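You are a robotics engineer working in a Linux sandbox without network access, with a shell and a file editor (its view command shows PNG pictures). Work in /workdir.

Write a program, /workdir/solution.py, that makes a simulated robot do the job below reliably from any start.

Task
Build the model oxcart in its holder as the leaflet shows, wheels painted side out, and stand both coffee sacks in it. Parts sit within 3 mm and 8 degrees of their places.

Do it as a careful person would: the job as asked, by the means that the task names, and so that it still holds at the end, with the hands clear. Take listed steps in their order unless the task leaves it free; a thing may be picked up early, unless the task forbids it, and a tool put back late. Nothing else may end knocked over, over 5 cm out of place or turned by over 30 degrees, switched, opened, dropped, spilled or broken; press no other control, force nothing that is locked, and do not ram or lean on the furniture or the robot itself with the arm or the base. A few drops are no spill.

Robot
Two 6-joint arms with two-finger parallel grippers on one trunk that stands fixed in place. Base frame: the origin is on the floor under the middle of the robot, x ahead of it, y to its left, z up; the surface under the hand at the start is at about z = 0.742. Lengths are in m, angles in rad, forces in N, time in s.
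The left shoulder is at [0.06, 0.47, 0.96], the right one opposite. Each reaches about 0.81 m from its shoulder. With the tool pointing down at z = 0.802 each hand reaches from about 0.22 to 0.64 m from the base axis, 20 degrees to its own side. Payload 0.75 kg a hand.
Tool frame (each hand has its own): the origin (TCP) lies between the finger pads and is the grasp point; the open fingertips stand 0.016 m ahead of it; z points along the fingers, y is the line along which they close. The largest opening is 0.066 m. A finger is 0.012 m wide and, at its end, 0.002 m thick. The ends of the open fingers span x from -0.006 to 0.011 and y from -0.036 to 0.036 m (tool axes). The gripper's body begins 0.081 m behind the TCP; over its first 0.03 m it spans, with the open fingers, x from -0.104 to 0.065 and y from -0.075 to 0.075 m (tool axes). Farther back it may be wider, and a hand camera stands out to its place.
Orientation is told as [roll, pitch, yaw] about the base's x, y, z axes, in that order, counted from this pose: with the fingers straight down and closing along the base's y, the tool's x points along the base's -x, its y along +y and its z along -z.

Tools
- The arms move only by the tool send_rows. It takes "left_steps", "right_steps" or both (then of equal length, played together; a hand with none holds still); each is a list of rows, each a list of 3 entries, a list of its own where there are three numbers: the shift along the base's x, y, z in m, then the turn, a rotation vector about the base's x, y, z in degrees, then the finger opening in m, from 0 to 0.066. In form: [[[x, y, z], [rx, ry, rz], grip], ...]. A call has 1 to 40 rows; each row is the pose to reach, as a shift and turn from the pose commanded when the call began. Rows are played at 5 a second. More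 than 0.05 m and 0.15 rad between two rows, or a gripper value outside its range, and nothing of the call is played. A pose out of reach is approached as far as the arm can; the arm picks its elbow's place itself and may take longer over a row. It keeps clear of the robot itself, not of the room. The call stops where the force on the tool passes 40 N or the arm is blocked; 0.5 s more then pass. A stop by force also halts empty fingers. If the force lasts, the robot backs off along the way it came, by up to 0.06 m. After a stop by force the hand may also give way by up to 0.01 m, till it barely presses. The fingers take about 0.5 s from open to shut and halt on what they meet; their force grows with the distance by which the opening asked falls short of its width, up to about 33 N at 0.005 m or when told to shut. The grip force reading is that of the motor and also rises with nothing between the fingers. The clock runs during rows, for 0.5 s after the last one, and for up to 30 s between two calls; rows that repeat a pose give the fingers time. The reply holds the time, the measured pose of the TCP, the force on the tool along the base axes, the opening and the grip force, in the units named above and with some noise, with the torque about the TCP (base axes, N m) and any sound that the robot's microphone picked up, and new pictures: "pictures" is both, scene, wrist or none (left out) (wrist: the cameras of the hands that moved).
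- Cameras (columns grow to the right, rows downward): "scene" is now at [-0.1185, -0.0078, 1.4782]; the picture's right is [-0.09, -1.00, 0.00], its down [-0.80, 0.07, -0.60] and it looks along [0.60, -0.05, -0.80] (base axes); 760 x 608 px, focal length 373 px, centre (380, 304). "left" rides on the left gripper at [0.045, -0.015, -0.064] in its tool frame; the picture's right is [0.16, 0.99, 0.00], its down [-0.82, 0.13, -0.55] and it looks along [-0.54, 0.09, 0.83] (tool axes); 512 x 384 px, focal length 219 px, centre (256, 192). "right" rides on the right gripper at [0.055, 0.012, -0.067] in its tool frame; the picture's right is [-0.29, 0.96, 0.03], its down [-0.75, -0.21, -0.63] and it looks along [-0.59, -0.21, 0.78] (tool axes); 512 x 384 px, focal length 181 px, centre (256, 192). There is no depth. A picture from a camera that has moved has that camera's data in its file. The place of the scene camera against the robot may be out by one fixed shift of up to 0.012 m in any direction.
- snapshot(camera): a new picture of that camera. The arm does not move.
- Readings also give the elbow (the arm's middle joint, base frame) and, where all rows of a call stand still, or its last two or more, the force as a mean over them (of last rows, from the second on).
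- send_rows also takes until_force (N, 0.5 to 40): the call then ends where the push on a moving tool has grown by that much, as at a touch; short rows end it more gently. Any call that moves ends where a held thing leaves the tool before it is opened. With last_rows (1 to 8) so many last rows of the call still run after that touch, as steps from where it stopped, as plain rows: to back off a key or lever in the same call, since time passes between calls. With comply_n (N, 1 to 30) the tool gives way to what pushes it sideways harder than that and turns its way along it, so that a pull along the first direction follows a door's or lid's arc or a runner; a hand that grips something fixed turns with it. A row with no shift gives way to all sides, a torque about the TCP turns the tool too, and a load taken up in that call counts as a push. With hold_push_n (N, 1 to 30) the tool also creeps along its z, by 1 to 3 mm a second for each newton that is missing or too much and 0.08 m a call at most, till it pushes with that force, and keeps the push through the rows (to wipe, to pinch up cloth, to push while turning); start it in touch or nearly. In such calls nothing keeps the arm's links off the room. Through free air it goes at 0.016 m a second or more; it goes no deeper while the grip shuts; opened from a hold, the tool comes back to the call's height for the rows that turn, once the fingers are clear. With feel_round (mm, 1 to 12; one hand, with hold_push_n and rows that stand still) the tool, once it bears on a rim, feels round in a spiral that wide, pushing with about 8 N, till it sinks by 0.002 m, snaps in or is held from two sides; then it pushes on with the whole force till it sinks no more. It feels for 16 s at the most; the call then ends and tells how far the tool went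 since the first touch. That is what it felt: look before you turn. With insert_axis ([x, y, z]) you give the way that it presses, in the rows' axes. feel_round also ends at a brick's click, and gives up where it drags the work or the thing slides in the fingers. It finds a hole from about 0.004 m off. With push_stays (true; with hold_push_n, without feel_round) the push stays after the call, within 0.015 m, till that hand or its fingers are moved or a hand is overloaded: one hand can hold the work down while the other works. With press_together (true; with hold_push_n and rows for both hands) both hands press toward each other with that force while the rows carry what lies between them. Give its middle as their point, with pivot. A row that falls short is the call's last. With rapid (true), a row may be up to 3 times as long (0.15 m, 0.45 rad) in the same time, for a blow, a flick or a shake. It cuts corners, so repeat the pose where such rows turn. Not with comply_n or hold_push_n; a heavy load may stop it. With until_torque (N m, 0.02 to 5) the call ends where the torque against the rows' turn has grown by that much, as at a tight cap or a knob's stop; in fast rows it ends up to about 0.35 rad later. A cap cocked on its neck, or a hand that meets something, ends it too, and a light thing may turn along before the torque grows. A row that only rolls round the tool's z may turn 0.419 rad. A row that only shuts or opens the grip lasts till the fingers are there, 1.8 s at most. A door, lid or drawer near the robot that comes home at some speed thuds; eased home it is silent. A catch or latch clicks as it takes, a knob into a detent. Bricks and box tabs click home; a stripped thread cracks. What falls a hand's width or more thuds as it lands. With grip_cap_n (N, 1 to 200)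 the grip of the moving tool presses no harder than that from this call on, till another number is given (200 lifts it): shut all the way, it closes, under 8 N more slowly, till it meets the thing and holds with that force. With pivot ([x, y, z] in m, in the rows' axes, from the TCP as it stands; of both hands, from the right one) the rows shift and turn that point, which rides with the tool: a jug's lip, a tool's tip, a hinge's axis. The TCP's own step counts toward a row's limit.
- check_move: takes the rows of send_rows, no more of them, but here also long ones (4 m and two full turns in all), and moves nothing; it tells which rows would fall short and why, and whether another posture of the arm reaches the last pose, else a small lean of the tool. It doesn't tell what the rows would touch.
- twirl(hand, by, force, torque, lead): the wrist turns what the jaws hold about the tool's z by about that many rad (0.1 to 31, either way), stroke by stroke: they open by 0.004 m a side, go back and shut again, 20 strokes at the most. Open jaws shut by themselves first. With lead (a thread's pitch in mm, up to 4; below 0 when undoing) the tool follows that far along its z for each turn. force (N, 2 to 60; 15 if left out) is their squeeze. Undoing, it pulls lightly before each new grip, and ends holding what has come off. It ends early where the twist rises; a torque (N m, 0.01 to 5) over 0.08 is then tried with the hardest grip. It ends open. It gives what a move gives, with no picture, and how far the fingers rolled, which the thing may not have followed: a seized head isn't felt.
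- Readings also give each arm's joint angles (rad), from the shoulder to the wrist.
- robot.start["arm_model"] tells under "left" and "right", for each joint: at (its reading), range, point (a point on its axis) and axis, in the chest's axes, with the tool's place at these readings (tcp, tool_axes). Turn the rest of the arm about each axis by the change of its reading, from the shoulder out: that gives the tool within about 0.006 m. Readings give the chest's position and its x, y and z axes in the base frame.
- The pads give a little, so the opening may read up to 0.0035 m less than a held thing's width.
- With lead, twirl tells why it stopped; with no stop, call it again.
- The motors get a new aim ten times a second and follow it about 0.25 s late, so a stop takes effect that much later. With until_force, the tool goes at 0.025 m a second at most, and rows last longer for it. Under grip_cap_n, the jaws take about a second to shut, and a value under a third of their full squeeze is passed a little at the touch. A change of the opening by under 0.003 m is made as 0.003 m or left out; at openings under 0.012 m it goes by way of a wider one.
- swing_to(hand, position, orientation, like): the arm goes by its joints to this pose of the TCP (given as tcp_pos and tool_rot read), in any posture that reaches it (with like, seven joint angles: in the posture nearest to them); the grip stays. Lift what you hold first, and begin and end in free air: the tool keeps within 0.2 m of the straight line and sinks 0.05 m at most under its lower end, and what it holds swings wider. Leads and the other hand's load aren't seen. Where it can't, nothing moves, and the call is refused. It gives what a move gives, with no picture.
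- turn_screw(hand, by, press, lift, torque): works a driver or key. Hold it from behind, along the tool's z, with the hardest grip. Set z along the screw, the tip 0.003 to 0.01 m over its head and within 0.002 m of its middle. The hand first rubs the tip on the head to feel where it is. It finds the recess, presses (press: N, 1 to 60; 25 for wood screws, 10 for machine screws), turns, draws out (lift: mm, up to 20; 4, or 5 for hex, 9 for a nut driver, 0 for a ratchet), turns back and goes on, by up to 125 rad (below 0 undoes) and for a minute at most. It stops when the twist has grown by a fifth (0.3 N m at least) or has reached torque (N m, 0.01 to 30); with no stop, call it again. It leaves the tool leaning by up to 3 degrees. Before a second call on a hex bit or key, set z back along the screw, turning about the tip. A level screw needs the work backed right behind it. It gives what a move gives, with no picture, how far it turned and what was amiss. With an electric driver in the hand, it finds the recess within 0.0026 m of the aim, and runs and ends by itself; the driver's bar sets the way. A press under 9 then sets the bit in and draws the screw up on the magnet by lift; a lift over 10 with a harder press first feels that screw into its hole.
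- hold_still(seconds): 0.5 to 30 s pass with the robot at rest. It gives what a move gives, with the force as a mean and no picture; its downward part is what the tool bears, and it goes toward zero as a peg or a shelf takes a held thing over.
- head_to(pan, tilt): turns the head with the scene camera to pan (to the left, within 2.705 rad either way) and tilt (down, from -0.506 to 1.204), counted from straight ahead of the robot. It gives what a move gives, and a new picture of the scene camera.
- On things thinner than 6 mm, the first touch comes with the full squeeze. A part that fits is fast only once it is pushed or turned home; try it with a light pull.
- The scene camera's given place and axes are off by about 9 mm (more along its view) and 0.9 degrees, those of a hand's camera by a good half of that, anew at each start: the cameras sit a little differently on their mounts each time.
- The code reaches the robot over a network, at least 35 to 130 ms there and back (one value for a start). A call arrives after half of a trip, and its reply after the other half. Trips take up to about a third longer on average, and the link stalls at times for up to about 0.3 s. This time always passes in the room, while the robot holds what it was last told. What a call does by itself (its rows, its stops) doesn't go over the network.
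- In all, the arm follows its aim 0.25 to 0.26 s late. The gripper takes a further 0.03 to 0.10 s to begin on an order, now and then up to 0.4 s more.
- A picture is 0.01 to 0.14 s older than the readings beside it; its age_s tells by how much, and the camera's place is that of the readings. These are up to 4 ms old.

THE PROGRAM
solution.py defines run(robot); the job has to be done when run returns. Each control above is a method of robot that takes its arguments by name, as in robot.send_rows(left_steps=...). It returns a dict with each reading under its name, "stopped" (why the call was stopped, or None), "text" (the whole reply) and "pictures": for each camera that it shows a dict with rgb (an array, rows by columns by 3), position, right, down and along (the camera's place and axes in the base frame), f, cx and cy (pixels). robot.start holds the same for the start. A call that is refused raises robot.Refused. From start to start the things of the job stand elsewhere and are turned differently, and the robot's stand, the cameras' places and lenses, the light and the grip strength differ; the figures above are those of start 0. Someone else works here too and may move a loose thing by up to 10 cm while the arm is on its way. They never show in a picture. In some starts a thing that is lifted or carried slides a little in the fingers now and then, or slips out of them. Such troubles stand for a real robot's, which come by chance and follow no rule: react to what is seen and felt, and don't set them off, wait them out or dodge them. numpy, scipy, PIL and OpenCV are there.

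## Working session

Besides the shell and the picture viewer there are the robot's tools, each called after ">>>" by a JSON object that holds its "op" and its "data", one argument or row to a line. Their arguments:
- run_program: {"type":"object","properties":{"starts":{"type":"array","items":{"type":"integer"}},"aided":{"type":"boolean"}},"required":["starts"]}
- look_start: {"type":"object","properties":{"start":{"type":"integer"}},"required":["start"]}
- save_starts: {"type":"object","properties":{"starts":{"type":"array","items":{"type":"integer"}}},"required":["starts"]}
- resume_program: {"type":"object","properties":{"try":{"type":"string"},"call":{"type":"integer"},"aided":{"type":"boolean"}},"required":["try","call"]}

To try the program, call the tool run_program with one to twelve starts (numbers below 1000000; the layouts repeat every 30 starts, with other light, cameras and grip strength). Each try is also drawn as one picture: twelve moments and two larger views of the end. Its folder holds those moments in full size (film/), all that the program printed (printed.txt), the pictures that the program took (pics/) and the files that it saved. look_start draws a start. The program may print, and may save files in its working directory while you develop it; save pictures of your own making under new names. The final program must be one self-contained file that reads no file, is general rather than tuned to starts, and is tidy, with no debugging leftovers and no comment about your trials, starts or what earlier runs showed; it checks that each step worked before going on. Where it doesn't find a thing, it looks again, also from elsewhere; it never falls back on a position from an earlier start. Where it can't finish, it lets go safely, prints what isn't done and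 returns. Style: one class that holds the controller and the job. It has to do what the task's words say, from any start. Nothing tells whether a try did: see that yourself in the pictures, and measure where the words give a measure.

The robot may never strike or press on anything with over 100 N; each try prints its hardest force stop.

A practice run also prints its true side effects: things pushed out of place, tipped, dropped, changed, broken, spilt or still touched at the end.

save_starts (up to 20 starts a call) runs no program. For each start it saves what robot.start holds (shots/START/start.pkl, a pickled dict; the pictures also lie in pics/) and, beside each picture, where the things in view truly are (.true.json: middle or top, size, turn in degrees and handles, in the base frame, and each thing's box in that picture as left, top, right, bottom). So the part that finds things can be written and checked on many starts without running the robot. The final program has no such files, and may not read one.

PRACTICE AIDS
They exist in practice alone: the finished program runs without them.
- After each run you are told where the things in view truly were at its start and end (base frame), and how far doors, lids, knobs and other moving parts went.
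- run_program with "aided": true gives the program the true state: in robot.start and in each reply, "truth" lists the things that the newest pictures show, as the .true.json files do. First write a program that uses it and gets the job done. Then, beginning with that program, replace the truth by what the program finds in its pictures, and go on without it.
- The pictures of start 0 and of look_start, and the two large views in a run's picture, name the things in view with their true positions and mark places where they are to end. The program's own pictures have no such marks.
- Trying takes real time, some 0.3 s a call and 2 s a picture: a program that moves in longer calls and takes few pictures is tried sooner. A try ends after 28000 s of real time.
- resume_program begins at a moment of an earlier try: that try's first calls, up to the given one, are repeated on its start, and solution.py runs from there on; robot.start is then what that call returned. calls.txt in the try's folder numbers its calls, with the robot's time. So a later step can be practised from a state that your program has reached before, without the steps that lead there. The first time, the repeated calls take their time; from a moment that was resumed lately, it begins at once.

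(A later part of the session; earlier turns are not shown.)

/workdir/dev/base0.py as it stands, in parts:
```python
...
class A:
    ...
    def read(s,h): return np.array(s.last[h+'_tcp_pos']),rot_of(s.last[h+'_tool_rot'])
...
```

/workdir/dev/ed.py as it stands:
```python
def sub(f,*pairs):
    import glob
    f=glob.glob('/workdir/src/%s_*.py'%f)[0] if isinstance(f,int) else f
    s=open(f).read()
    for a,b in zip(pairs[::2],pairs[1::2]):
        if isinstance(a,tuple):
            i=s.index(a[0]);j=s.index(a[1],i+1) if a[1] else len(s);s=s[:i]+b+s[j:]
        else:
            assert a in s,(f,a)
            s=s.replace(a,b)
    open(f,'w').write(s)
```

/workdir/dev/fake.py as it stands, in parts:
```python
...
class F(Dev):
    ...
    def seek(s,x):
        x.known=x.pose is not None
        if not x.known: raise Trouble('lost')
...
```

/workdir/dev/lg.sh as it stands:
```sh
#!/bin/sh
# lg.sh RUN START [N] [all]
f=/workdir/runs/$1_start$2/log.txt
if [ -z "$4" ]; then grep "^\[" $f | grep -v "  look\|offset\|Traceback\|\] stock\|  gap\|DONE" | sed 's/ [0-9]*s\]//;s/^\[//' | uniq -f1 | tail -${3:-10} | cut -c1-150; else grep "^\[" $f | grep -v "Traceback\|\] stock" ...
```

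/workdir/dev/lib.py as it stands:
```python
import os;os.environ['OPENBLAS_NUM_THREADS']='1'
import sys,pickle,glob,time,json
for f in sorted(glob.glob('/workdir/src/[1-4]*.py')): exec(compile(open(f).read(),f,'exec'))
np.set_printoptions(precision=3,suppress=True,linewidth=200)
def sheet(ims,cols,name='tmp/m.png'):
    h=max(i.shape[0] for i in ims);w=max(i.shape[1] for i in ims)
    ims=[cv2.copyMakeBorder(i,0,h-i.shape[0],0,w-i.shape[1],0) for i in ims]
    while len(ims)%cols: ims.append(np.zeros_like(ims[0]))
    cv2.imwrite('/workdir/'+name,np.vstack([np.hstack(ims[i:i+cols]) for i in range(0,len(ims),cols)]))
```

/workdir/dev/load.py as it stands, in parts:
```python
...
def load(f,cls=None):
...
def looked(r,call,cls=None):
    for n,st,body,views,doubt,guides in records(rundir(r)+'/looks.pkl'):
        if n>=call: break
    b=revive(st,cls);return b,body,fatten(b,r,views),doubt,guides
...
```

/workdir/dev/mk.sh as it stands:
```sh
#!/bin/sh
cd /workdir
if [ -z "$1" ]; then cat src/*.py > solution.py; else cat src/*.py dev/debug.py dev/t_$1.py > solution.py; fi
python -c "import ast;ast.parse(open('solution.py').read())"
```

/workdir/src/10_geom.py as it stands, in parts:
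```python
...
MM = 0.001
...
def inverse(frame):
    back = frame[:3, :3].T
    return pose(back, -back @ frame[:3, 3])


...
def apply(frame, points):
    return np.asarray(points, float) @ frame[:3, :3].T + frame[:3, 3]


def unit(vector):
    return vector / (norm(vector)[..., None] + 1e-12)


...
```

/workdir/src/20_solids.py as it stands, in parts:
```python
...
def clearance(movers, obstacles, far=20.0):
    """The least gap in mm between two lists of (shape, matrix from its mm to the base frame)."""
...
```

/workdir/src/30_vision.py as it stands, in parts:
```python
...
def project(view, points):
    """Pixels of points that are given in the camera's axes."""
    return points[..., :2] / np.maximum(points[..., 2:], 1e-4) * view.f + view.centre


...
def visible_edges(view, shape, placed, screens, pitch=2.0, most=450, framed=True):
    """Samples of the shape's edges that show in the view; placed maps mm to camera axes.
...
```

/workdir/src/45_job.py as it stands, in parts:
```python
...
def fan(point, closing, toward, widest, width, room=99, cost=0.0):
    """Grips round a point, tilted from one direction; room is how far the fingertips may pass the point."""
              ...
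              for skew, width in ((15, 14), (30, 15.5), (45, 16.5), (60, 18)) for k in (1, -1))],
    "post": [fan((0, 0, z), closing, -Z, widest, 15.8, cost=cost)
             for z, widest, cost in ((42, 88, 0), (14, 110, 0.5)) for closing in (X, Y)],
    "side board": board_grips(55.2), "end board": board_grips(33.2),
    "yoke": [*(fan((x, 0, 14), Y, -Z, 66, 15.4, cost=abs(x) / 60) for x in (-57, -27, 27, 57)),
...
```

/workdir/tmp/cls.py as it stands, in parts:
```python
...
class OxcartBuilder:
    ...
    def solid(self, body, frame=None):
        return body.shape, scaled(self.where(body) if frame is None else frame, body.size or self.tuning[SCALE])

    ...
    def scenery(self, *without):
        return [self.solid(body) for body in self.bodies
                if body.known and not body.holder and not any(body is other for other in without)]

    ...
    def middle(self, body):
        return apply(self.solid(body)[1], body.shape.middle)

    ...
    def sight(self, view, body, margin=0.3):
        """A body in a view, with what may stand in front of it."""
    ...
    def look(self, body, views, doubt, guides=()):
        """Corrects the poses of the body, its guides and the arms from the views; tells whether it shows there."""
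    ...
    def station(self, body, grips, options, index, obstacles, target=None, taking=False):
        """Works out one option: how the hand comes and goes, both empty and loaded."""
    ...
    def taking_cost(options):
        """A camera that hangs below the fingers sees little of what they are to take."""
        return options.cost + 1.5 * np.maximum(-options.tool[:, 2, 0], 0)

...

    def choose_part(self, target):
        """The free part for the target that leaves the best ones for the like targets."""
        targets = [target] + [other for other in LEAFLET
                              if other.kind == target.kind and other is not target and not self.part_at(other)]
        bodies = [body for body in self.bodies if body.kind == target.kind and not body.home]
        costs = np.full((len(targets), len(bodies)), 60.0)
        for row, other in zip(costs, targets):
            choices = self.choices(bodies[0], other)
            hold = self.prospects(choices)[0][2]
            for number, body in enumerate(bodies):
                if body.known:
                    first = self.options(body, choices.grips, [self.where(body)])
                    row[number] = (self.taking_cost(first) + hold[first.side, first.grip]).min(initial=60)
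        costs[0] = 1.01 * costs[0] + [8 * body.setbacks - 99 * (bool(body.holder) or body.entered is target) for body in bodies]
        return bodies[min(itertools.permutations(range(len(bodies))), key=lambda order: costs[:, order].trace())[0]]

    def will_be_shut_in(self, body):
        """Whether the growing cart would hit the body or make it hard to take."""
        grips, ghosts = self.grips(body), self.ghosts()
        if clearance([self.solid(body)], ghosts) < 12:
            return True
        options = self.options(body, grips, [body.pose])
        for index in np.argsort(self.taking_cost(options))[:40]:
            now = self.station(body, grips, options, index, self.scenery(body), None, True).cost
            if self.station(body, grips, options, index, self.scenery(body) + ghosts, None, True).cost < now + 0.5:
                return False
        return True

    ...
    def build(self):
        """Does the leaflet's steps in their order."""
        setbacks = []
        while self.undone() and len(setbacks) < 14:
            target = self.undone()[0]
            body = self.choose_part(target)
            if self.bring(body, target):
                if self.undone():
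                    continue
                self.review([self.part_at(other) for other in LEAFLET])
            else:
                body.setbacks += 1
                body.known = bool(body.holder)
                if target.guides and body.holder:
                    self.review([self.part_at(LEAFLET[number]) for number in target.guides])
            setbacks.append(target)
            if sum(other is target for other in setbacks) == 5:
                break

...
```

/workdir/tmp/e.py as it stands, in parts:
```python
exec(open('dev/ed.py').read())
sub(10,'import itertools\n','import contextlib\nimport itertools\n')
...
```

View /workdir/tmp/m.png

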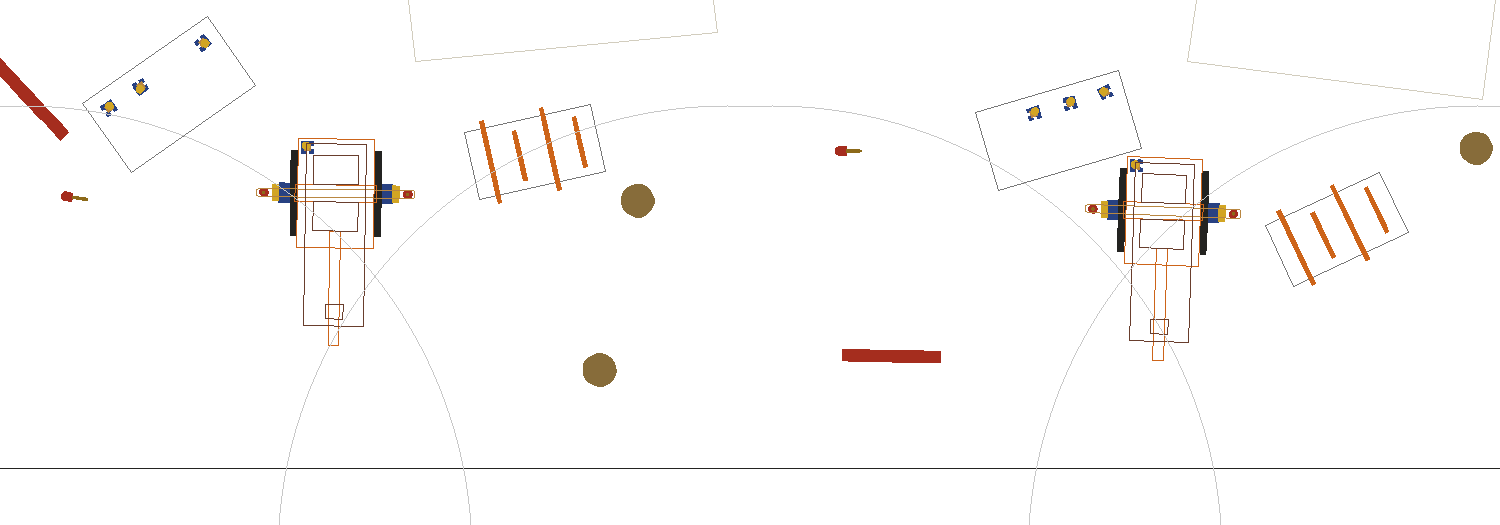

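```bash
cd /workdir && python - <<'E'
exec(open('dev/ed.py').read())
sub(45,("""    "post": [fan(""",'''    "side board": board'''),'''    "post": [*(fan((0, 0, z), closing, -Z, widest, 15.8, cost=cost)
               for z, widest, cost in ((42, 88, 0), (14, 110, 0.5)) for closing in (X, Y)),
             *(fan((0, 0, 42), unit(X + k * Y), -Z, 77, 22.3, cost=5) for k in (1, -1))],
''')
sub(70,("    def will_be_shut_in",None),'''    def will_be_shut_in(self, body):
        """Whether the growing cart would hit the body or make it hard to take."""
        ghosts = self.ghosts()
        return clearance([self.solid(body)], ghosts) < 12 or not self.effort(body, ghosts) < self.effort(body, []) + 1.5
''',"    def choose_part(self",'''    def effort(self, body, ghosts):
        """The least cost of taking the body in one of the plainest ways."""
        grips, obstacles, least = self.grips(body), self.scenery(body) + ghosts, np.inf
        options = self.options(body, grips, [body.pose])
        costs = self.taking_cost(options)
        for index in np.argsort(costs)[:40]:
            if costs[index] < least:
                least = min(least, costs[index] + self.station(body, grips, options, index, obstacles, None, True).cost)
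        return least

    def choose_part(self''',"""        return bodies[min(itertools.permutations""","""        costs[0] += [20 * bool(body.stocked and np.isinf(self.effort(body, []))) for body in bodies]
        return bodies[min(itertools.permutations""")
sub(80,"""                body.known = bool(body.holder)
                if target.guides and body.holder:
""","""                if not body.holder:
                    with contextlib.suppress(Trouble):
                        self.seek(body)
                elif target.guides:
""")
E
cat tmp/a.txt | tail -1; pkill -f fake.py; (python dev/fake.py 13 9 29 > tmp/a.txt 2>&1 &); timeout 560 python dev/fake.py 26 28 4; cat tmp/a.txt; dev/mk.sh job
```

```text
28 []: co~ co~ wh (drag)wh co co pi pi po po*** FAILED po*** FAILED po too many troubles229 739 68
26 []: pi~ wh wh co co pi pi po po po po si si en en yo pi sa sa 536 1888 106
28 []: co~ co~ wh (drag)wh co co pi pi po po po po*** FAILED po*** FAILED too many troubles262 851 68
4 []: co~ pi~ wh (drag)wh co co pi pi po po po po si si en en yo pi sa sa 558 1968 141
13 []: co~ pi~ wh wh co co pi pi po po po po si si en en yo pi sa sa 579 2049 120
9 []: (drag)co~ pi~ wh wh co co pi pi po po po po si si en en yo pi sa sa 659 2398 149
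```

>>> {"op": "run_program", "data": {
  "starts": [30,35,37,39,41,47],
  "aided": true
}}

```text
start 30: the program ran to its end; ended at 1902 s after 953 calls; force stops 0; side effects: none; picture: runs/022_start30/film.png
truly, at the start (base frame, m): painted wheel middle [0.421, 0.247, 0.755], turned -83.0 degrees; axle collar middle [0.341, -0.005, 0.747], turned 93.0 degrees; painted wheel middle [0.375, -0.153, 0.755], turned 58.0 degrees; axle collar middle [0.517, -0.428, 0.747], turned -105.0 degrees; grooved post middle [0.61, 0.362, 0.797], turned 108.0 degrees; grooved post middle [0.626, 0.312, 0.797], turned 110.0 degrees; grooved post middle [0.642, 0.263, 0.797], turned -164.0 degrees; grooved post middle [0.658, 0.214, 0.797], turned 14.0 degrees; linchpin middle [0.37, 0.351, 0.749], turned -84.0 degrees; linchpin middle [0.31, 0.362, 0.749], turned 145.0 degrees; linchpin middle [0.37, 0.03, 0.748], turned -76.0 degrees; side board middle [0.538, -0.175, 0.78], turned 175.0 degrees; side board middle [0.531, -0.257, 0.78], turned 175.0 degrees; end board middle [0.534, -0.216, 0.78], turned 175.0 degrees; end board middle [0.528, -0.299, 0.78], turned 175.0 degrees; ox yoke middle [0.366, 0.09, 0.754], turned -174.0 degrees
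truly, at the end (base frame, m): painted wheel middle [0.54, 0.048, 0.803], turned -179.0 degrees; axle collar middle [0.54, 0.066, 0.803], turned -177.0 degrees; painted wheel middle [0.542, -0.09, 0.803], turned 1.0 degrees; grooved post middle [0.603, 0.019, 0.858], turned -177.0 degrees; grooved post middle [0.48, -0.061, 0.858], turned -2.0 degrees; grooved post middle [0.604, -0.06, 0.858], turned 91.0 degrees; grooved post middle [0.479, 0.018, 0.858], turned -86.0 degrees; linchpin middle [0.543, -0.119, 0.807], turned 180.0 degrees; linchpin middle [0.54, 0.077, 0.807], turned -106.0 degrees; side board middle [0.543, -0.061, 0.86], turned -179.0 degrees; side board middle [0.542, 0.018, 0.86], turned -180.0 degrees; end board middle [0.603, -0.021, 0.86], turned -89.0 degrees; end board middle [0.48, -0.022, 0.86], turned -90.0 degrees; ox yoke middle [0.353, -0.024, 0.82], turned -90.0 degrees; little coffee sack middle [0.568, -0.02, 0.867], turned -67.0 degrees; little coffee sack middle [0.515, -0.021, 0.867], turned -66.0 degrees
co~ pi~ wh wh co co pi pi po po po po si si en en yo pi sa sa A collar seems to stand a little off its place.
A collar seems to stand a little off its place.
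The oxcart is built.
calls 953 clock 1902 real 1965 wait 1452 cpu 290

start 35: the program ran to its end; ended at 3010 s after 1553 calls; force stops 0; side effects: none; picture: runs/022_start35/film.png
truly, at the start (base frame, m): painted wheel middle [0.367, 0.285, 0.746], turned 103.0 degrees; axle collar middle [0.343, 0.406, 0.738], turned -76.0 degrees; painted wheel middle [0.257, -0.001, 0.746], turned 23.0 degrees; axle collar middle [0.519, -0.319, 0.738], turned -168.0 degrees; grooved post middle [0.534, 0.418, 0.785], turned 88.0 degrees; grooved post middle [0.533, 0.369, 0.785], turned 88.0 degrees; grooved post middle [0.531, 0.32, 0.785], turned 88.0 degrees; grooved post middle [0.529, 0.271, 0.785], turned 88.0 degrees; linchpin middle [0.701, 0.315, 0.74], turned -125.0 degrees; linchpin middle [0.536, 0.216, 0.74], turned -82.0 degrees; linchpin middle [0.511, 0.158, 0.74], turned 3.0 degrees; side board middle [0.453, -0.11, 0.769], turned 2.0 degrees; side board middle [0.456, -0.188, 0.769], turned 2.0 degrees; end board middle [0.454, -0.149, 0.769], turned -179.0 degrees; end board middle [0.457, -0.227, 0.769], turned -178.0 degrees; ox yoke middle [0.302, 0.529, 0.745], turned 46.0 degrees
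truly, at the end (base frame, m): painted wheel middle [0.472, 0.151, 0.791], turned -5.0 degrees; axle collar middle [0.474, 0.168, 0.791], turned 175.0 degrees; painted wheel middle [0.461, 0.019, 0.791], turned 175.0 degrees; axle collar middle [0.459, 0.003, 0.791], turned 175.0 degrees; grooved post middle [0.528, 0.117, 0.843], turned 175.0 degrees; grooved post middle [0.522, 0.043, 0.843], turned 85.0 degrees; grooved post middle [0.412, 0.128, 0.843], turned -95.0 degrees; grooved post middle [0.405, 0.054, 0.843], turned -7.0 degrees; linchpin middle [0.458, -0.007, 0.794], turned 129.0 degrees; linchpin middle [0.29, 0.102, 0.809], turned -37.0 degrees; linchpin middle [0.475, 0.178, 0.794], turned 49.0 degrees; side board middle [0.471, 0.123, 0.845], turned 175.0 degrees; side board middle [0.464, 0.049, 0.845], turned -5.0 degrees; end board middle [0.409, 0.09, 0.845], turned -95.0 degrees; end board middle [0.525, 0.079, 0.845], turned -95.0 degrees; ox yoke middle [0.29, 0.102, 0.807], turned 85.0 degrees
pi~ (away)pi~* wh wh co co pi pi po po*** FAILED po* po po si si en en* yo pi sa* sa A wheel seems to stand a little off its place.
A collar seems to stand a little off its place.
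A collar seems to stand a little off its place.
The oxcart is built.
calls 1553 clock 3010 real 3661 wait 2918 cpu 485

start 37: the program ran to its end; ended at 3793 s after 2107 calls; force stops 2, the hardest at 40 N; side effects: cart end is still touched; picture: runs/022_start37/film.png
truly, at the start (base frame, m): painted wheel middle [0.298, 0.39, 0.748], turned 160.0 degrees; axle collar middle [0.493, -0.022, 0.74], turned 172.0 degrees; painted wheel middle [0.335, -0.185, 0.748], turned 68.0 degrees; axle collar middle [0.463, 0.125, 0.74], turned 57.0 degrees; grooved post middle [0.553, 0.414, 0.788], turned -110.0 degrees; grooved post middle [0.533, 0.368, 0.788], turned 66.0 degrees; grooved post middle [0.512, 0.323, 0.788], turned 66.0 degrees; grooved post middle [0.492, 0.277, 0.788], turned 66.0 degrees; linchpin middle [0.589, 0.213, 0.741], turned 2.0 degrees; linchpin middle [0.52, 0.208, 0.741], turned 92.0 degrees; linchpin middle [0.626, 0.376, 0.741], turned 18.0 degrees; side board middle [0.54, -0.146, 0.772], turned -140.0 degrees; side board middle [0.591, -0.207, 0.772], turned -140.0 degrees; end board middle [0.566, -0.177, 0.772], turned -140.0 degrees; end board middle [0.617, -0.238, 0.772], turned -140.0 degrees; ox yoke middle [0.36, 0.184, 0.747], turned -98.0 degrees
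truly, at the end (base frame, m): painted wheel middle [0.511, 0.134, 0.794], turned 5.0 degrees; painted wheel middle [0.522, 0.002, 0.794], turned -175.0 degrees; grooved post middle [0.573, 0.111, 0.847], turned -175.0 degrees; grooved post middle [0.453, 0.1, 0.847], turned -85.0 degrees; grooved post middle [0.58, 0.035, 0.847], turned 94.0 degrees; grooved post middle [0.46, 0.024, 0.847], turned 5.0 degrees; side board middle [0.512, 0.106, 0.849], turned 6.0 degrees; side board middle [0.519, 0.03, 0.849], turned -175.0 degrees; end board middle [0.338, 0.515, 1.068], turned 10.0 degrees; end board middle [0.617, -0.238, 0.772], turned -140.0 degrees; ox yoke middle [0.36, 0.184, 0.747], turned -98.0 degrees; little coffee sack middle [0.468, -0.345, 0.771], turned -138.0 degrees; little coffee sack middle [0.385, -0.332, 0.771], turned -7.0 degrees; post block middle [0.494, 0.359, 0.749], turned -115.0 degrees
co~ co~ pi~ wh wh co* co*** FAILED co** pi* pi po po po po* si si (away)Not done: end board, end board, yoke, pin, sack, sack
too many troubles
calls 2107 clock 3793 real 4387 wait 3400 cpu 657

start 39: the program ran to its end; ended at 2639 s after 1571 calls; force stops 0; side effects: none; picture: runs/022_start39/film.png
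truly, at the start (base frame, m): painted wheel middle [0.345, 0.182, 0.744], turned -170.0 degrees; axle collar middle [0.314, 0.054, 0.737], turned 134.0 degrees; painted wheel middle [0.388, -0.255, 0.744], turned 42.0 degrees; axle collar middle [0.655, -0.138, 0.737], turned 112.0 degrees; grooved post middle [0.558, 0.328, 0.786], turned 135.0 degrees; grooved post middle [0.594, 0.292, 0.786], turned 135.0 degrees; grooved post middle [0.631, 0.255, 0.786], turned 135.0 degrees; grooved post middle [0.667, 0.219, 0.786], turned 135.0 degrees; linchpin middle [0.464, 0.191, 0.738], turned -145.0 degrees; linchpin middle [0.402, 0.027, 0.738], turned 37.0 degrees; linchpin middle [0.475, 0.035, 0.738], turned 169.0 degrees; side board middle [0.521, -0.276, 0.77], turned 19.0 degrees; side board middle [0.548, -0.354, 0.77], turned -161.0 degrees; end board middle [0.535, -0.315, 0.77], turned -161.0 degrees; end board middle [0.562, -0.393, 0.77], turned -161.0 degrees; ox yoke middle [0.383, 0.35, 0.743], turned 41.0 degrees
truly, at the end (base frame, m): painted wheel middle [0.544, 0.012, 0.792], turned 6.0 degrees; axle collar middle [0.559, -0.141, 0.792], turned 6.0 degrees; painted wheel middle [0.557, -0.124, 0.792], turned -174.0 degrees; grooved post middle [0.321, 0.125, 0.74], turned -88.0 degrees; grooved post middle [0.608, -0.011, 0.847], turned -175.0 degrees; grooved post middle [0.631, 0.255, 0.786], turned 135.0 degrees; grooved post middle [0.616, -0.089, 0.847], turned 99.0 degrees; linchpin middle [0.541, 0.041, 0.796], turned 23.0 degrees; linchpin middle [0.56, -0.153, 0.796], turned 131.0 degrees; linchpin middle [0.428, 0.262, 0.738], turned -2.0 degrees; side board middle [0.521, -0.276, 0.77], turned 19.0 degrees; side board middle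 [0.548, -0.354, 0.77], turned -161.0 degrees; end board middle [0.535, -0.315, 0.77], turned -161.0 degrees; end board middle [0.562, -0.393, 0.77], turned -161.0 degrees; ox yoke middle [0.383, 0.35, 0.743], turned 41.0 degrees; little coffee sack middle [0.454, -0.389, 0.769], turned 0.0 degrees
co~ pi~ wh wh co* co* pi pi po po*** FAILED po*** FAILED po** (away)Not done: post, post, side board, side board, end board, end board, yoke, pin, sack, sack
too many troubles
calls 1571 clock 2639 real 3069 wait 2345 cpu 434

start 41: the program ran to its end; ended at 2862 s after 1323 calls; force stops 0; side effects: cart side on the floor; picture: runs/022_start41/film.png
truly, at the start (base frame, m): painted wheel middle [0.383, 0.102, 0.75], turned 41.0 degrees; axle collar middle [0.509, -0.08, 0.743], turned -94.0 degrees; painted wheel middle [0.437, -0.19, 0.75], turned -159.0 degrees; axle collar middle [0.534, -0.214, 0.743], turned -70.0 degrees; grooved post middle [0.553, 0.355, 0.79], turned 104.0 degrees; grooved post middle [0.564, 0.308, 0.79], turned 13.0 degrees; grooved post middle [0.576, 0.261, 0.79], turned -164.0 degrees; grooved post middle [0.588, 0.214, 0.79], turned 104.0 degrees; linchpin middle [0.462, 0.459, 0.744], turned -142.0 degrees; side board middle [0.626, -0.188, 0.774], turned -1.0 degrees; side board middle [0.625, -0.266, 0.774], turned -1.0 degrees; end board middle [0.626, -0.227, 0.774], turned 179.0 degrees; end board middle [0.624, -0.305, 0.774], turned 179.0 degrees; ox yoke middle [0.368, 0.301, 0.749], turned -57.0 degrees; little coffee sack middle [0.466, -0.307, 0.773], turned 177.0 degrees; little coffee sack middle [0.45, -0.38, 0.773], turned 20.0 degrees
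truly, at the end (base frame, m): painted wheel middle [0.572, 0.084, 0.795], turned -173.0 degrees; axle collar middle [0.57, 0.102, 0.795], turned 7.0 degrees; painted wheel middle [0.587, -0.043, 0.795], turned -173.0 degrees; grooved post middle [0.633, 0.064, 0.847], turned -173.0 degrees; grooved post middle [0.518, 0.051, 0.847], turned -83.0 degrees; grooved post middle [0.642, -0.009, 0.847], turned 98.0 degrees; grooved post middle [0.526, -0.023, 0.847], turned 7.0 degrees; linchpin middle [0.569, 0.112, 0.799], turned 25.0 degrees; side board middle [0.576, 0.057, 0.849], turned -174.0 degrees; end board middle [0.626, -0.226, 0.774], turned 179.0 degrees; end board middle [0.625, -0.304, 0.774], turned 179.0 degrees; ox yoke middle [0.368, 0.301, 0.749], turned -57.0 degrees; little coffee sack middle [0.466, -0.307, 0.773], turned 177.0 degrees; little coffee sack middle [0.45, -0.38, 0.773], turned 20.0 degrees
pi~ wh wh co co** pi pi po po po po si*** FAILED si*** FAILED si Not done: side board, end board, end board, yoke, pin, sack, sack
too many troubles
calls 1323 clock 2862 real 3178 wait 2074 cpu 832

start 47: the program ran to its end; ended at 1957 s after 1082 calls; force stops 2, the hardest at 45 N; side effects: none; picture: runs/022_start47/film.png
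truly, at the start (base frame, m): painted wheel middle [0.431, 0.103, 0.754], turned -83.0 degrees; axle collar middle [0.457, -0.181, 0.747], turned 160.0 degrees; painted wheel middle [0.347, -0.143, 0.754], turned -47.0 degrees; axle collar middle [0.354, 0.12, 0.747], turned -19.0 degrees; grooved post middle [0.6, 0.282, 0.793], turned -62.0 degrees; grooved post middle [0.62, 0.238, 0.793], turned 115.0 degrees; grooved post middle [0.64, 0.194, 0.793], turned 115.0 degrees; grooved post middle [0.66, 0.15, 0.793], turned 115.0 degrees; linchpin middle [0.411, 0.423, 0.748], turned -122.0 degrees; linchpin middle [0.309, 0.252, 0.748], turned 30.0 degrees; linchpin middle [0.351, 0.067, 0.748], turned 120.0 degrees; side board middle [0.572, -0.183, 0.778], turned -1.0 degrees; side board middle [0.57, -0.261, 0.778], turned -1.0 degrees; end board middle [0.571, -0.222, 0.778], turned 179.0 degrees; end board middle [0.57, -0.299, 0.778], turned 179.0 degrees; ox yoke middle [0.325, 0.399, 0.753], turned -121.0 degrees
truly, at the end (base frame, m): painted wheel middle [0.548, 0.048, 0.799], turned 2.0 degrees; painted wheel middle [0.552, -0.08, 0.799], turned -178.0 degrees; grooved post middle [0.604, 0.286, 0.793], turned -64.0 degrees; grooved post middle [0.622, 0.241, 0.793], turned 113.0 degrees; grooved post middle [0.641, 0.197, 0.793], turned 113.0 degrees; grooved post middle [0.344, 0.211, 0.75], turned -76.0 degrees; linchpin middle [0.411, 0.423, 0.748], turned -122.0 degrees; side board middle [0.572, -0.183, 0.778], turned -1.0 degrees; side board middle [0.57, -0.261, 0.778], turned -1.0 degrees; end board middle [0.571, -0.222, 0.778], turned 179.0 degrees; end board middle [0.57, -0.299, 0.778], turned 179.0 degrees; ox yoke middle [0.325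, 0.399, 0.753], turned -121.0 degrees; little coffee sack middle [0.46, -0.4, 0.777], turned 137.0 degrees; little coffee sack middle [0.549, -0.464, 0.777], turned 166.0 degrees
wh wh co*** FAILED (away)co** co* pi pi po*** FAILED (away)Not done: post, post, post, post, side board, side board, end board, end board, yoke, pin, sack, sack
too many troubles
calls 1082 clock 1957 real 2287 wait 1748 cpu 296
```

```bash
cd /workdir; cp -r src src_bak3; for s in 47 41; do echo == $s; dev/lg.sh 022 $s 200 | grep -B1 "TROUBLE\|!!\|SEEK\|AWAY" | grep -v "^--" | cut -c1-140; done
```

```text
== 47
177 PLAN 2 collar  fL-56 [349.8, 128.3, 771.5]
220 !! send_rows stopped in row 7 (left hand): the force on the tool passed its limit at 40 N (the readings are from after the stop); the co
221 TROUBLE stopped in row 7 (left hand): the force on the tool passed its limit at 40 N (the readings are from after the stop); the command
224 PLAN 2 collar  fL-75 [544.2, 107.4, 789.4]
244 TROUBLE the collar doesn't show in the hand
247 PLAN 2 collar  fL-68 [542.9, 107.3, 789.1]
277 TROUBLE the collar doesn't show in the hand
280 PLAN 2 collar  hR73>lR19>pL38>fL38 [547.8, 101.0, 780.2]
286 TROUBLE the collar isn't where it was
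289 AWAY collar
294 TROUBLE no way to bring the collar
309 SEEK collar True ([384.6, 193.8, 739.6], [-0.0, -0.0, 1.0]) [(0.93, 419), (0.17, 313), (0.46, 394), (0.17, 250), (0.16, 377)]
341 PLAN 3 collar  pR44>fR-46 [458.7, -173.2, 739.4]
355 !! send_rows stopped in row 4 (right hand): the force on the tool passed its limit at 45 N (the readings are from after the stop); the c
356 TROUBLE stopped in row 4 (right hand): the force on the tool passed its limit at 45 N (the readings are from after the stop); the comman
538 PLAN 6 post  fL-47 [659.1, 161.6, 793.0]
642 TROUBLE the post doesn't go in
645 PLAN 6 post  fL-49 [608.5, 32.6, 851.1]
753 TROUBLE the post doesn't go in
756 PLAN 6 post  fL-55 [605.2, 32.7, 849.4]
863 TROUBLE the post doesn't go in
866 PLAN 6 post  fL-57 [603.5, 33.0, 847.1]
970 TROUBLE the post doesn't go in
973 PLAN 6 post  fL-58 [602.9, 33.5, 848.9]
1076 TROUBLE the post doesn't go in
1076 AWAY post
== 41
263 PLAN 3 collar  fR-51 [537.8, -213.5, 763.8]
365 TROUBLE out of reach
368 PLAN 3 collar  fR-42 [594.5, -96.9, 788.4]
438 TROUBLE the collar isn't in its place
766 PLAN 10 side board  hL75>fL77d24 [642.3, -191.3, 831.5]
782 TROUBLE the fingers missed the side board
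785 PLAN 10 side board  hL37>fL88d42 [373.4, -127.7, 854.4]
804 TROUBLE the fingers missed the side board
807 PLAN 10 side board  hL16>fL88d42 [330.7, -54.3, 815.6]
813 TROUBLE the side board isn't where it was
815 REVIEW
825 !! send_rows stopped in row 9 (right hand): the held thing left the tool; the commanded pose is now the measured one ['heard: thud, thud
830 PLAN 10 side board  hL47>hR85>fR66d24 [440.8, -15.6, 862.7]
837 TROUBLE the side board isn't where it was
910 SEEK side board False ([345.5, -71.7, 828.8], [0.4, -0.8, 0.4]) [(0.22, 1505), (0.28, 1316), (0.21, 1714), (0.3, 1155), (0.21, 1626)]
910 TROUBLE the side board is lost
979 SEEK side board False ([345.5, -71.7, 828.8], [0.4, -0.8, 0.4]) [(0.18, 1767), (0.22, 1570), (0.17, 1358), (0.21, 1765), (0.29, 1344)]
979 TROUBLE the side board is lost
979 FAILED side board
1048 SEEK side board False ([345.5, -71.7, 828.8], [0.4, -0.8, 0.4]) [(0.18, 1317), (0.18, 1502), (0.25, 1500), (0.22, 1689), (0.27, 909)]
1081 PLAN 10 side board  fL-53 [279.6, 40.9, 817.0]
1187 SEEK side board False ([345.5, -71.7, 828.8], [0.4, -0.8, 0.4]) [(0.24, 1379), (0.22, 1412), (0.23, 1712), (0.25, 1339), (0.2, 1261)]
1187 TROUBLE the side board is lost
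1255 SEEK side board False ([345.5, -71.7, 828.8], [0.4, -0.8, 0.4]) [(0.37, 1133), (0.39, 1185), (0.27, 1252), (0.25, 1417), (0.3, 1130)]
1255 TROUBLE the side board is lost
1323 SEEK side board False ([345.5, -71.7, 828.8], [0.4, -0.8, 0.4]) [(0.23, 1669), (0.27, 1599), (0.26, 1360), (0.23, 1393), (0.15, 1076)]
1323 TROUBLE the side board is lost
```

View /workdir/runs/022_start30/film.png

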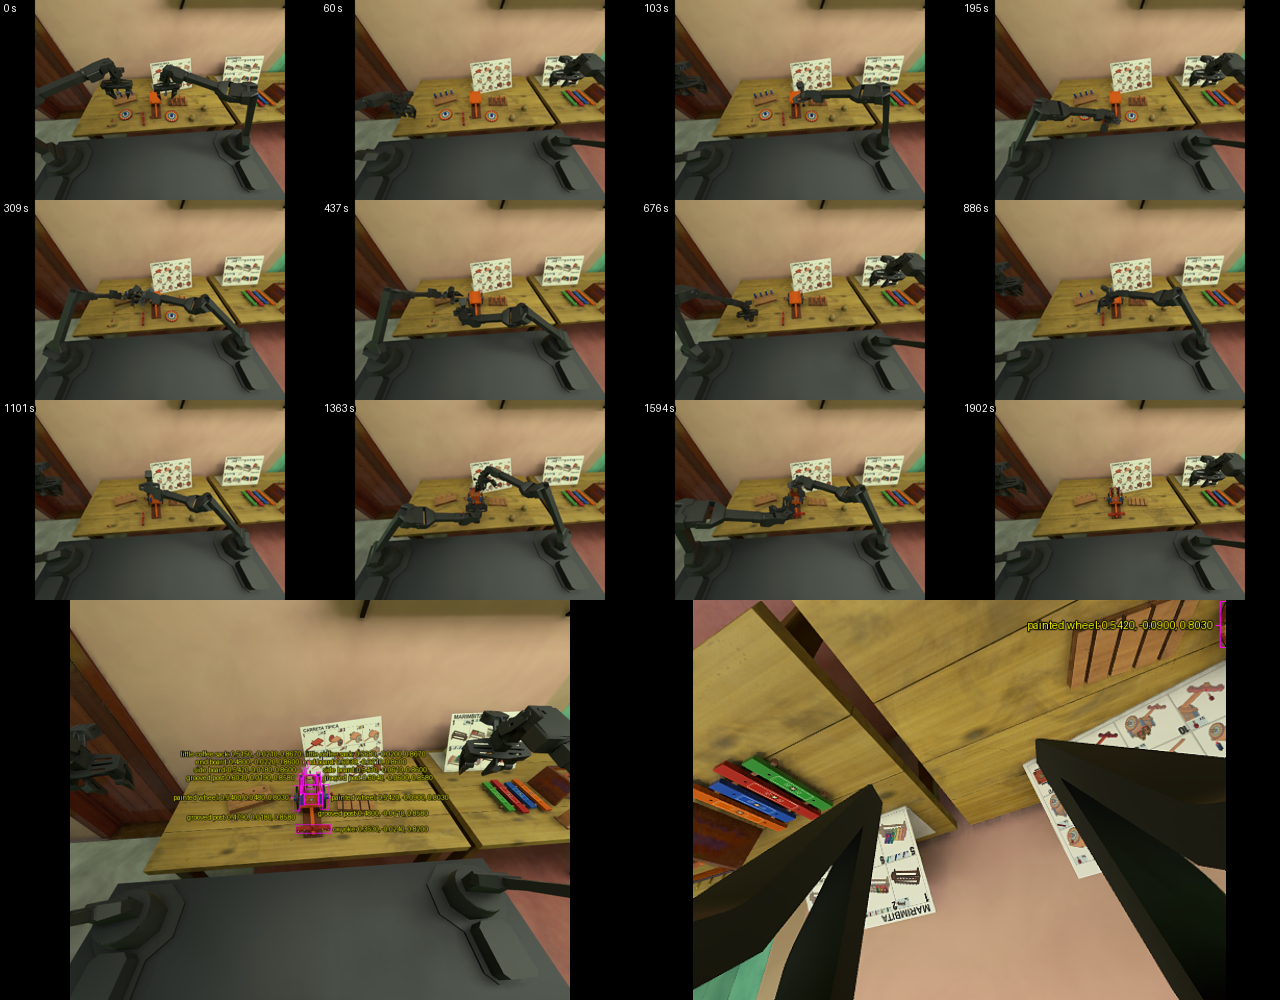

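```bash
cd /workdir && for s in 30 35 37 39 41 47; do grep "\] stock" runs/022_start$s/log.txt | sed 's/, / /g' | cut -c1-260; done; dev/lg.sh 022 47 170 224; grep "^\[220\|^\[355" runs/022_start47/log.txt | cut -c150-420; sed -n '/^21[0-9] /p' runs/022_start47/moves.txt | sed 's/, / /g'
```

```text
[67 143s] stock [1032.8 543.7 -21.2 829.1 10.1 4.1 4.1 7.4 -13.0 10.2 -0.1 3.2 2.7 1.3 7.5 21.0 2.9 -4.1 2.2 0.7 4.1 -4.8 6.5 -18.2 8.3 -11.6 45.2 -11.8 2.5 12.6 6.8 -7.4 -38.3 -8.8 -35.9] []
[68 153s] stock [973.3 468.3 84.4 815.7 -94.7 -2.3 -0.4 7.6 -2.9 3.6 16.8 1.5 -8.0 1.6 4.6 7.0 -7.8 -3.4 -4.2 -6.4 -0.1 -2.9 3.0 -8.9 0.2 -3.6 12.3 -13.4 16.4 -12.1 -5.0 11.1 20.0 -7.0 9.5] []
[67 148s] stock [996.7 516.9 63.7 820.2 74.6 -9.2 -6.5 27.1 10.2 -14.2 20.5 5.6 -1.8 -5.0 -8.3 2.9 -0.1 1.2 -1.4 -4.2 6.3 15.4 7.5 -21.6 -1.2 -1.9 32.8 -19.5 -8.4 -41.2 -7.4 5.3 77.3 39.4 -16.4] ['yoke']
[67 140s] stock [1027.5 553.0 -58.5 820.2 103.1 3.9 -2.4 28.7 4.1 -2.8 -9.9 3.3 4.2 0.8 -4.5 4.2 2.6 3.4 -3.9 -10.0 1.3 8.1 -1.9 41.2 -13.7 11.0 -114.9 7.8 -91.6 10.1 0.2 0.9 -34.5 -8.8 84.8] []
[67 141s] stock [967.9 580.4 26.9 819.6 117.3 -5.5 1.0 -12.8 -11.0 -1.2 0.1 2.4 -0.1 5.9 3.8 0.3 -3.3 4.2 -3.9 -0.6 1.1 7.3 -0.3 11.2 3.1 -1.7 5.3 27.5 94.2 6.7 -2.4 4.2 13.0 -37.1 17.1] []
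[67 143s] stock [965.8 548.8 -7.3 821.4 60.5 -3.1 6.3 -22.3 -6.8 -10.0 -4.5 1.6 0.5 5.0 0.9 -18.9 7.8 -0.1 -1.2 -3.9 -6.3 2.7 4.7 12.3 0.8 9.5 18.4 30.1 31.6 14.7 6.7 -6.5 2.1 -18.7 -33.6] []
175 gap 20.2 of 21.05
177 look coll 0.88/0.49 lC104:0.9 lC0:0.0 d [0.4 -0.3 -1.0 0.3 -0.7 0.2] w [0.0 -0.3 1.1]
177 PLAN 2 collar  fL-56 [349.8 128.3 771.5]
183 look coll 0.88/0.57 rC59:1.0 rC206:0.9 lC101:0.8 lC68:0.7 rC47:0.9 rC263:0.9 d [0.9 -0.1 0.9 0.9 15.5 3.1] w [0.7 -0.3 -1.4]
186 look coll 0.78/0.53 lC103:0.7 lC127:0.6 rC48:0.9 rC261:0.9 d [0.2 0.1 0.8 1.1 0.5 0.4] w [0.6 -0.2 0.0]
187 offset [23.6 1.1 0.4]
189 look coll 0.78/0.52 lC102:0.8 lC127:0.6 rC34:0.8 rC253:0.9 d [0.2 0.0 0.0 -0.4 1.1 -0.2] w [0.4 0.7 -0.1]
189 offset [24.3 1.5 1.3]
190 offset [0.9 2.5 0.5]
191 offset [0.7 3.6 0.7]
191 offset [0.7 3.6 0.7]
193 look coll 0.74/0.48 lC75:0.7 lC129:0.6 rC28:0.8 rC255:0.9 d [-1.4 -0.3 -3.5 0.7 -4.9 0.3] w [-1.8 3.1 1.9]
193 offset [4.1 1.1 4.3]
193 offset [4.1 1.1 4.3]
196 look coll 0.84/0.59 lC76:0.8 lC127:0.6 rC32:0.9 rC254:0.9 d [-0.3 -0.1 -0.1 0.3 -2.8 0.1] w [-0.1 -0.5 0.4]
197 offset [4.0 3.0 0.3]
199 look coll 0.82/0.53 lC77:0.8 lC123:0.5 rC25:0.8 rC247:0.9 d [-0.2 -0.0 0.0 -1.8 0.1 -1.1] w [-0.0 -0.1 0.4]
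199 offset [3.9 2.6 1.8]
203 look coll 0.75/0.50 lC98:0.6 lC101:0.6 rC45:0.9 rC274:0.9 d [-0.4 0.6 0.5 0.7 1.4 0.3] w [0.1 -0.6 0.2]
204 offset [20.2 1.2 0.2]
206 look coll 0.90/0.63 lC100:1.0 lC104:0.6 rC30:0.8 rC261:0.9 d [0.0 -0.3 0.4 1.9 2.1 1.1] w [-0.0 -0.2 -0.1]
206 offset [20.0 1.2 3.2]
207 offset [2.7 1.5 0.4]
208 offset [2.0 2.4 0.6]
209 offset [1.6 3.5 0.6]
209 offset [1.6 3.5 0.6]
211 look coll 0.78/0.48 lC63:0.8 lC126:0.5 rC27:0.8 rC249:0.7 d [0.0 -0.4 -0.2 -1.2 -5.2 -0.6] w [-0.5 0.6 -0.3]
211 offset [2.3 3.6 4.9]
211 offset [2.3 3.6 4.9]
214 look coll 0.89/0.59 lC72:0.9 lC123:0.5 rC31:0.9 rC248:0.9 d [-0.0 0.0 -0.4 -1.0 0.9 -0.6] w [-0.3 -0.5 0.2]
215 offset [3.8 1.9 0.4]
217 look coll 0.84/0.54 lC73:0.9 lC118:0.5 rC25:0.8 rC245:0.9 d [-0.2 0.3 -0.1 -1.2 -2.7 -0.6] w [0.2 -0.0 0.5]
217 offset [3.7 1.7 2.7]
218 offset [3.6 1.9 0.3]
219 offset [3.3 2.3 0.2]
220 !! send_rows stopped in row 7 (left hand): the force on the tool passed its limit at 40 N (the readings are from after the stop); the commanded pose is now the measured one ['stopped in 
221 TROUBLE stopped in row 7 (left hand): the force on the tool passed its limit at 40 N (the readings are from after the stop); the commanded pose is now the measured one
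222 gap 19.3 of 21.05
224 look coll 0.74/0.58 lC102:0.7 lC97:0.6 d [-0.0 0.1 0.1 -0.5 -0.2 -0.1] w [0.5 0.1 -0.2]
224 PLAN 2 collar  fL-75 [544.2 107.4 789.4]
anded pose is now the measured one ['stopped in row 7 (left hand): the force on the tool passed its limit at 40 N (the readings are from after the stop); the commanded pose is now the measured one']
manded pose is now the measured one ['stopped in row 4 (right hand): the force on the tool passed its limit at 45 N (the readings are from after the stop); the commanded pose is now the measured one']
212 l col 0.012 False go [-1.7 4.1 4.5] err [0.8 -0.7 -1.2] q [-0.1 5.5 -8.8 8.1 -0.5 -10.5] lag [-2.0 -37.2 6.1 -6.4 -0.5 4.7] 001100
215 l col 0.003 False go [0.2 -5.8 0.8] err [0.8 3.6 -1.3] q [5.5 -2.5 6.6 2.8 -2.9 2.6] lag [-7.5 -3.9 -22.0 -1.1 1.9 -8.3] 010100
218 l col 0.004 False go [-0.9 -5.9 1.6] err [1.3 5.5 -1.1] q [11.9 0.1 4.9 5.6 11.0 -8.1] lag [-13.9 -32.2 -20.3 -3.9 -11.9 2.4] 000100
219 l col 0.004 False go [-1.1 -8.4 1.1] err [1.1 8.1 -1.6] q [16.2 -2.9 9.6 15.4 12.3 -14.7] lag [-18.2 -3.6 -25.0 -17.0 -13.3 11.5] 010001
```

```bash
cd /workdir && grep -n "def sheet" -A8 dev/lib.py; cat >> dev/load.py <<'E'
def show_looks(r,calls,half=None,size=380,cols=4,last=2,refit=True,plain=False):
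    ims=[]
    for c in calls:
        b,body,views,doubt,guides=looked(r,c)
        if refit:
            try: b.look(body,views,doubt,guides)
            except Trouble: pass
        for v in views[-last:]:
            c0=apply(inverse(v.eye),b.middle(body));p=project(v,c0);h=(half or body.shape.radius*1.5)*MM*v.f/max(c0[2],.03);k=size/(2*h);M=np.array([[k,0,-k*(p[0]-h)],[0,k,-k*(p[1]-h)]])
            im=cv2.warpAffine(v.rgb[...,::-1],M,(size,size),flags=cv2.INTER_CUBIC);im=np.uint8(255*(im/255)**.7)
            for x,col in [] if plain else [(body,(0,255,0)),(b.cart,(255,255,0))]+[(g,(255,0,255)) for g in guides]:
                for q in visible_edges(v,x.shape,inverse(v.eye)@b.solid(x)[1],b.sight(v,x).screens).pixel: cv2.circle(im,tuple(np.rint(M@np.r_[q,1]).astype(int)),1,col,-1)
            cv2.putText(im,f'{v.call}{v.camera[0]}',(3,14),0,.5,(255,255,255));ims.append(im)
    ims+=[0*ims[0]]*(-len(ims)%cols);cv2.imwrite('/workdir/tmp/m.png',np.vstack([np.hstack(ims[i:i+cols]) for i in range(0,len(ims),cols)]))
E
cat > dev/sl.py <<'E'
# sl.py RUN_START half call...
exec(open('/workdir/dev/load.py').read())
show_looks(sys.argv[1],list(map(int,sys.argv[3:])),abs(float(sys.argv[2])),plain=float(sys.argv[2])<0)
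E
python dev/sl.py 022_47 40 193 217 548 551; dev/lg.sh 022 47 530 575; dev/lg.sh 022 47 341 358
```

```text
5:def sheet(ims,cols,name='tmp/m.png'):
6-    h=max(i.shape[0] for i in ims);w=max(i.shape[1] for i in ims)
7-    ims=[cv2.copyMakeBorder(i,0,h-i.shape[0],0,w-i.shape[1],0) for i in ims]
8-    while len(ims)%cols: ims.append(np.zeros_like(ims[0]))
9-    cv2.imwrite('/workdir/'+name,np.vstack([np.hstack(ims[i:i+cols]) for i in range(0,len(ims),cols)]))
531 look post 0.66/0.32 lP123:0.8 lC72:0.6 lP212:0.6 lC70:0.5 d [-0.1 2.8 0.9 0.2 -1.2 2.3] w [-0.1 2.8 0.9]
533 look post 0.56/0.26 lP107:0.8 lC70:0.6 lP199:0.6 lC71:0.6 lP245:0.4 lC83:0.6 d [1.7 -1.8 -0.3 -0.7 -0.2 1.3] w [1.7 -1.8 -0.3]
536 gap 14.7 of 15.26
538 look post 0.57/0.24 lP264:0.6 lC122:0.7 d [-0.0 0.0 0.3 -0.0 -0.1 -0.1] w [-0.2 -0.5 -0.8]
538 PLAN 6 post  fL-47 [659.1 161.6 793.0]
545 look post 0.68/0.32 rP155:0.7 rC193:0.9 lP285:0.7 lC130:1.0 rP88:0.7 rC276:0.7 d [0.5 -0.0 -0.7 -0.0 -0.8 0.5] w [-2.2 -0.1 -0.1]
548 look post 0.73/0.36 lP283:0.7 lC59:1.0 rP79:0.8 rC276:0.7 d [-0.4 0.1 0.6 0.2 0.8 -0.1] w [0.5 0.3 -0.1]
549 offset [11.4 4.6 1.3]
549 offset [11.4 4.6 1.3]
553 look post 0.72/0.35 lP284:0.7 lC84:1.0 rP80:0.8 rC274:0.7 d [0.3 0.3 -0.4 0.0 1.5 0.3] w [-0.7 0.1 0.5]
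554 offset [10.4 1.6 0.7]
554 offset [10.4 1.6 0.7]
558 look post 0.68/0.32 lP269:0.7 lC112:0.9 rP77:0.7 rC271:0.7 d [0.3 0.4 -0.6 -0.6 0.1 0.6] w [-0.3 0.4 1.0]
559 offset [11.4 2.5 0.8]
559 offset [11.4 2.5 0.8]
563 look post 0.71/0.35 lP284:0.7 lC98:1.0 rP77:0.7 rC276:0.7 d [0.6 0.1 -1.0 -0.0 1.4 0.3] w [-1.4 0.3 -0.4]
564 offset [11.1 1.6 1.2]
564 offset [11.1 1.6 1.2]
570 look post 0.73/0.35 rP186:0.8 rC216:0.8 lP300:0.7 lC78:1.0 rP182:0.7 rC203:0.8 d [0.4 -0.2 -0.6 0.3 -0.7 0.4] w [-0.8 -0.8 -0.1]
573 look post 0.73/0.36 lP288:0.7 lC59:1.0 rP179:0.7 rC201:0.8 d [-0.1 0.0 0.0 -0.4 0.0 -0.4] w [0.2 0.3 0.4]
574 offset [12.5 2.2 0.9]
574 offset [12.5 2.2 0.9]
341 look coll 0.86/0.52 rC33:0.8 rC297:0.8 lC103:0.9 lC192:0.7 d [-1.2 -0.2 0.8 -0.7 0.1 -1.7] w [-1.2 -0.2 0.8]
341 offset [1.1 0.4 5.5]
341 DONE collar
341 PLAN 3 collar  pR44>fR-46 [458.7 -173.2 739.4]
346 look coll 0.95/0.70 rC116:0.9 rC14:0.7 d [-2.0 0.8 0.1 0.7 -0.1 -0.9] w [-2.0 0.8 0.1]
354 look coll 0.94/0.69 rC113:1.0 rC14:0.7 rC128:0.9 rC23:0.7 d [-0.0 0.4 -0.3 0.6 -0.0 -1.4] w [-0.0 0.4 -0.3]
355 !! send_rows stopped in row 4 (right hand): the force on the tool passed its limit at 45 N (the readings are from after the stop); the commanded pose is now the measured one ['stopped in
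356 TROUBLE stopped in row 4 (right hand): the force on the tool passed its limit at 45 N (the readings are from after the stop); the commanded pose is now the measured one
357 PLAN 3 collar  pR44>fR-46 [456.6 -172.0 739.3]
```

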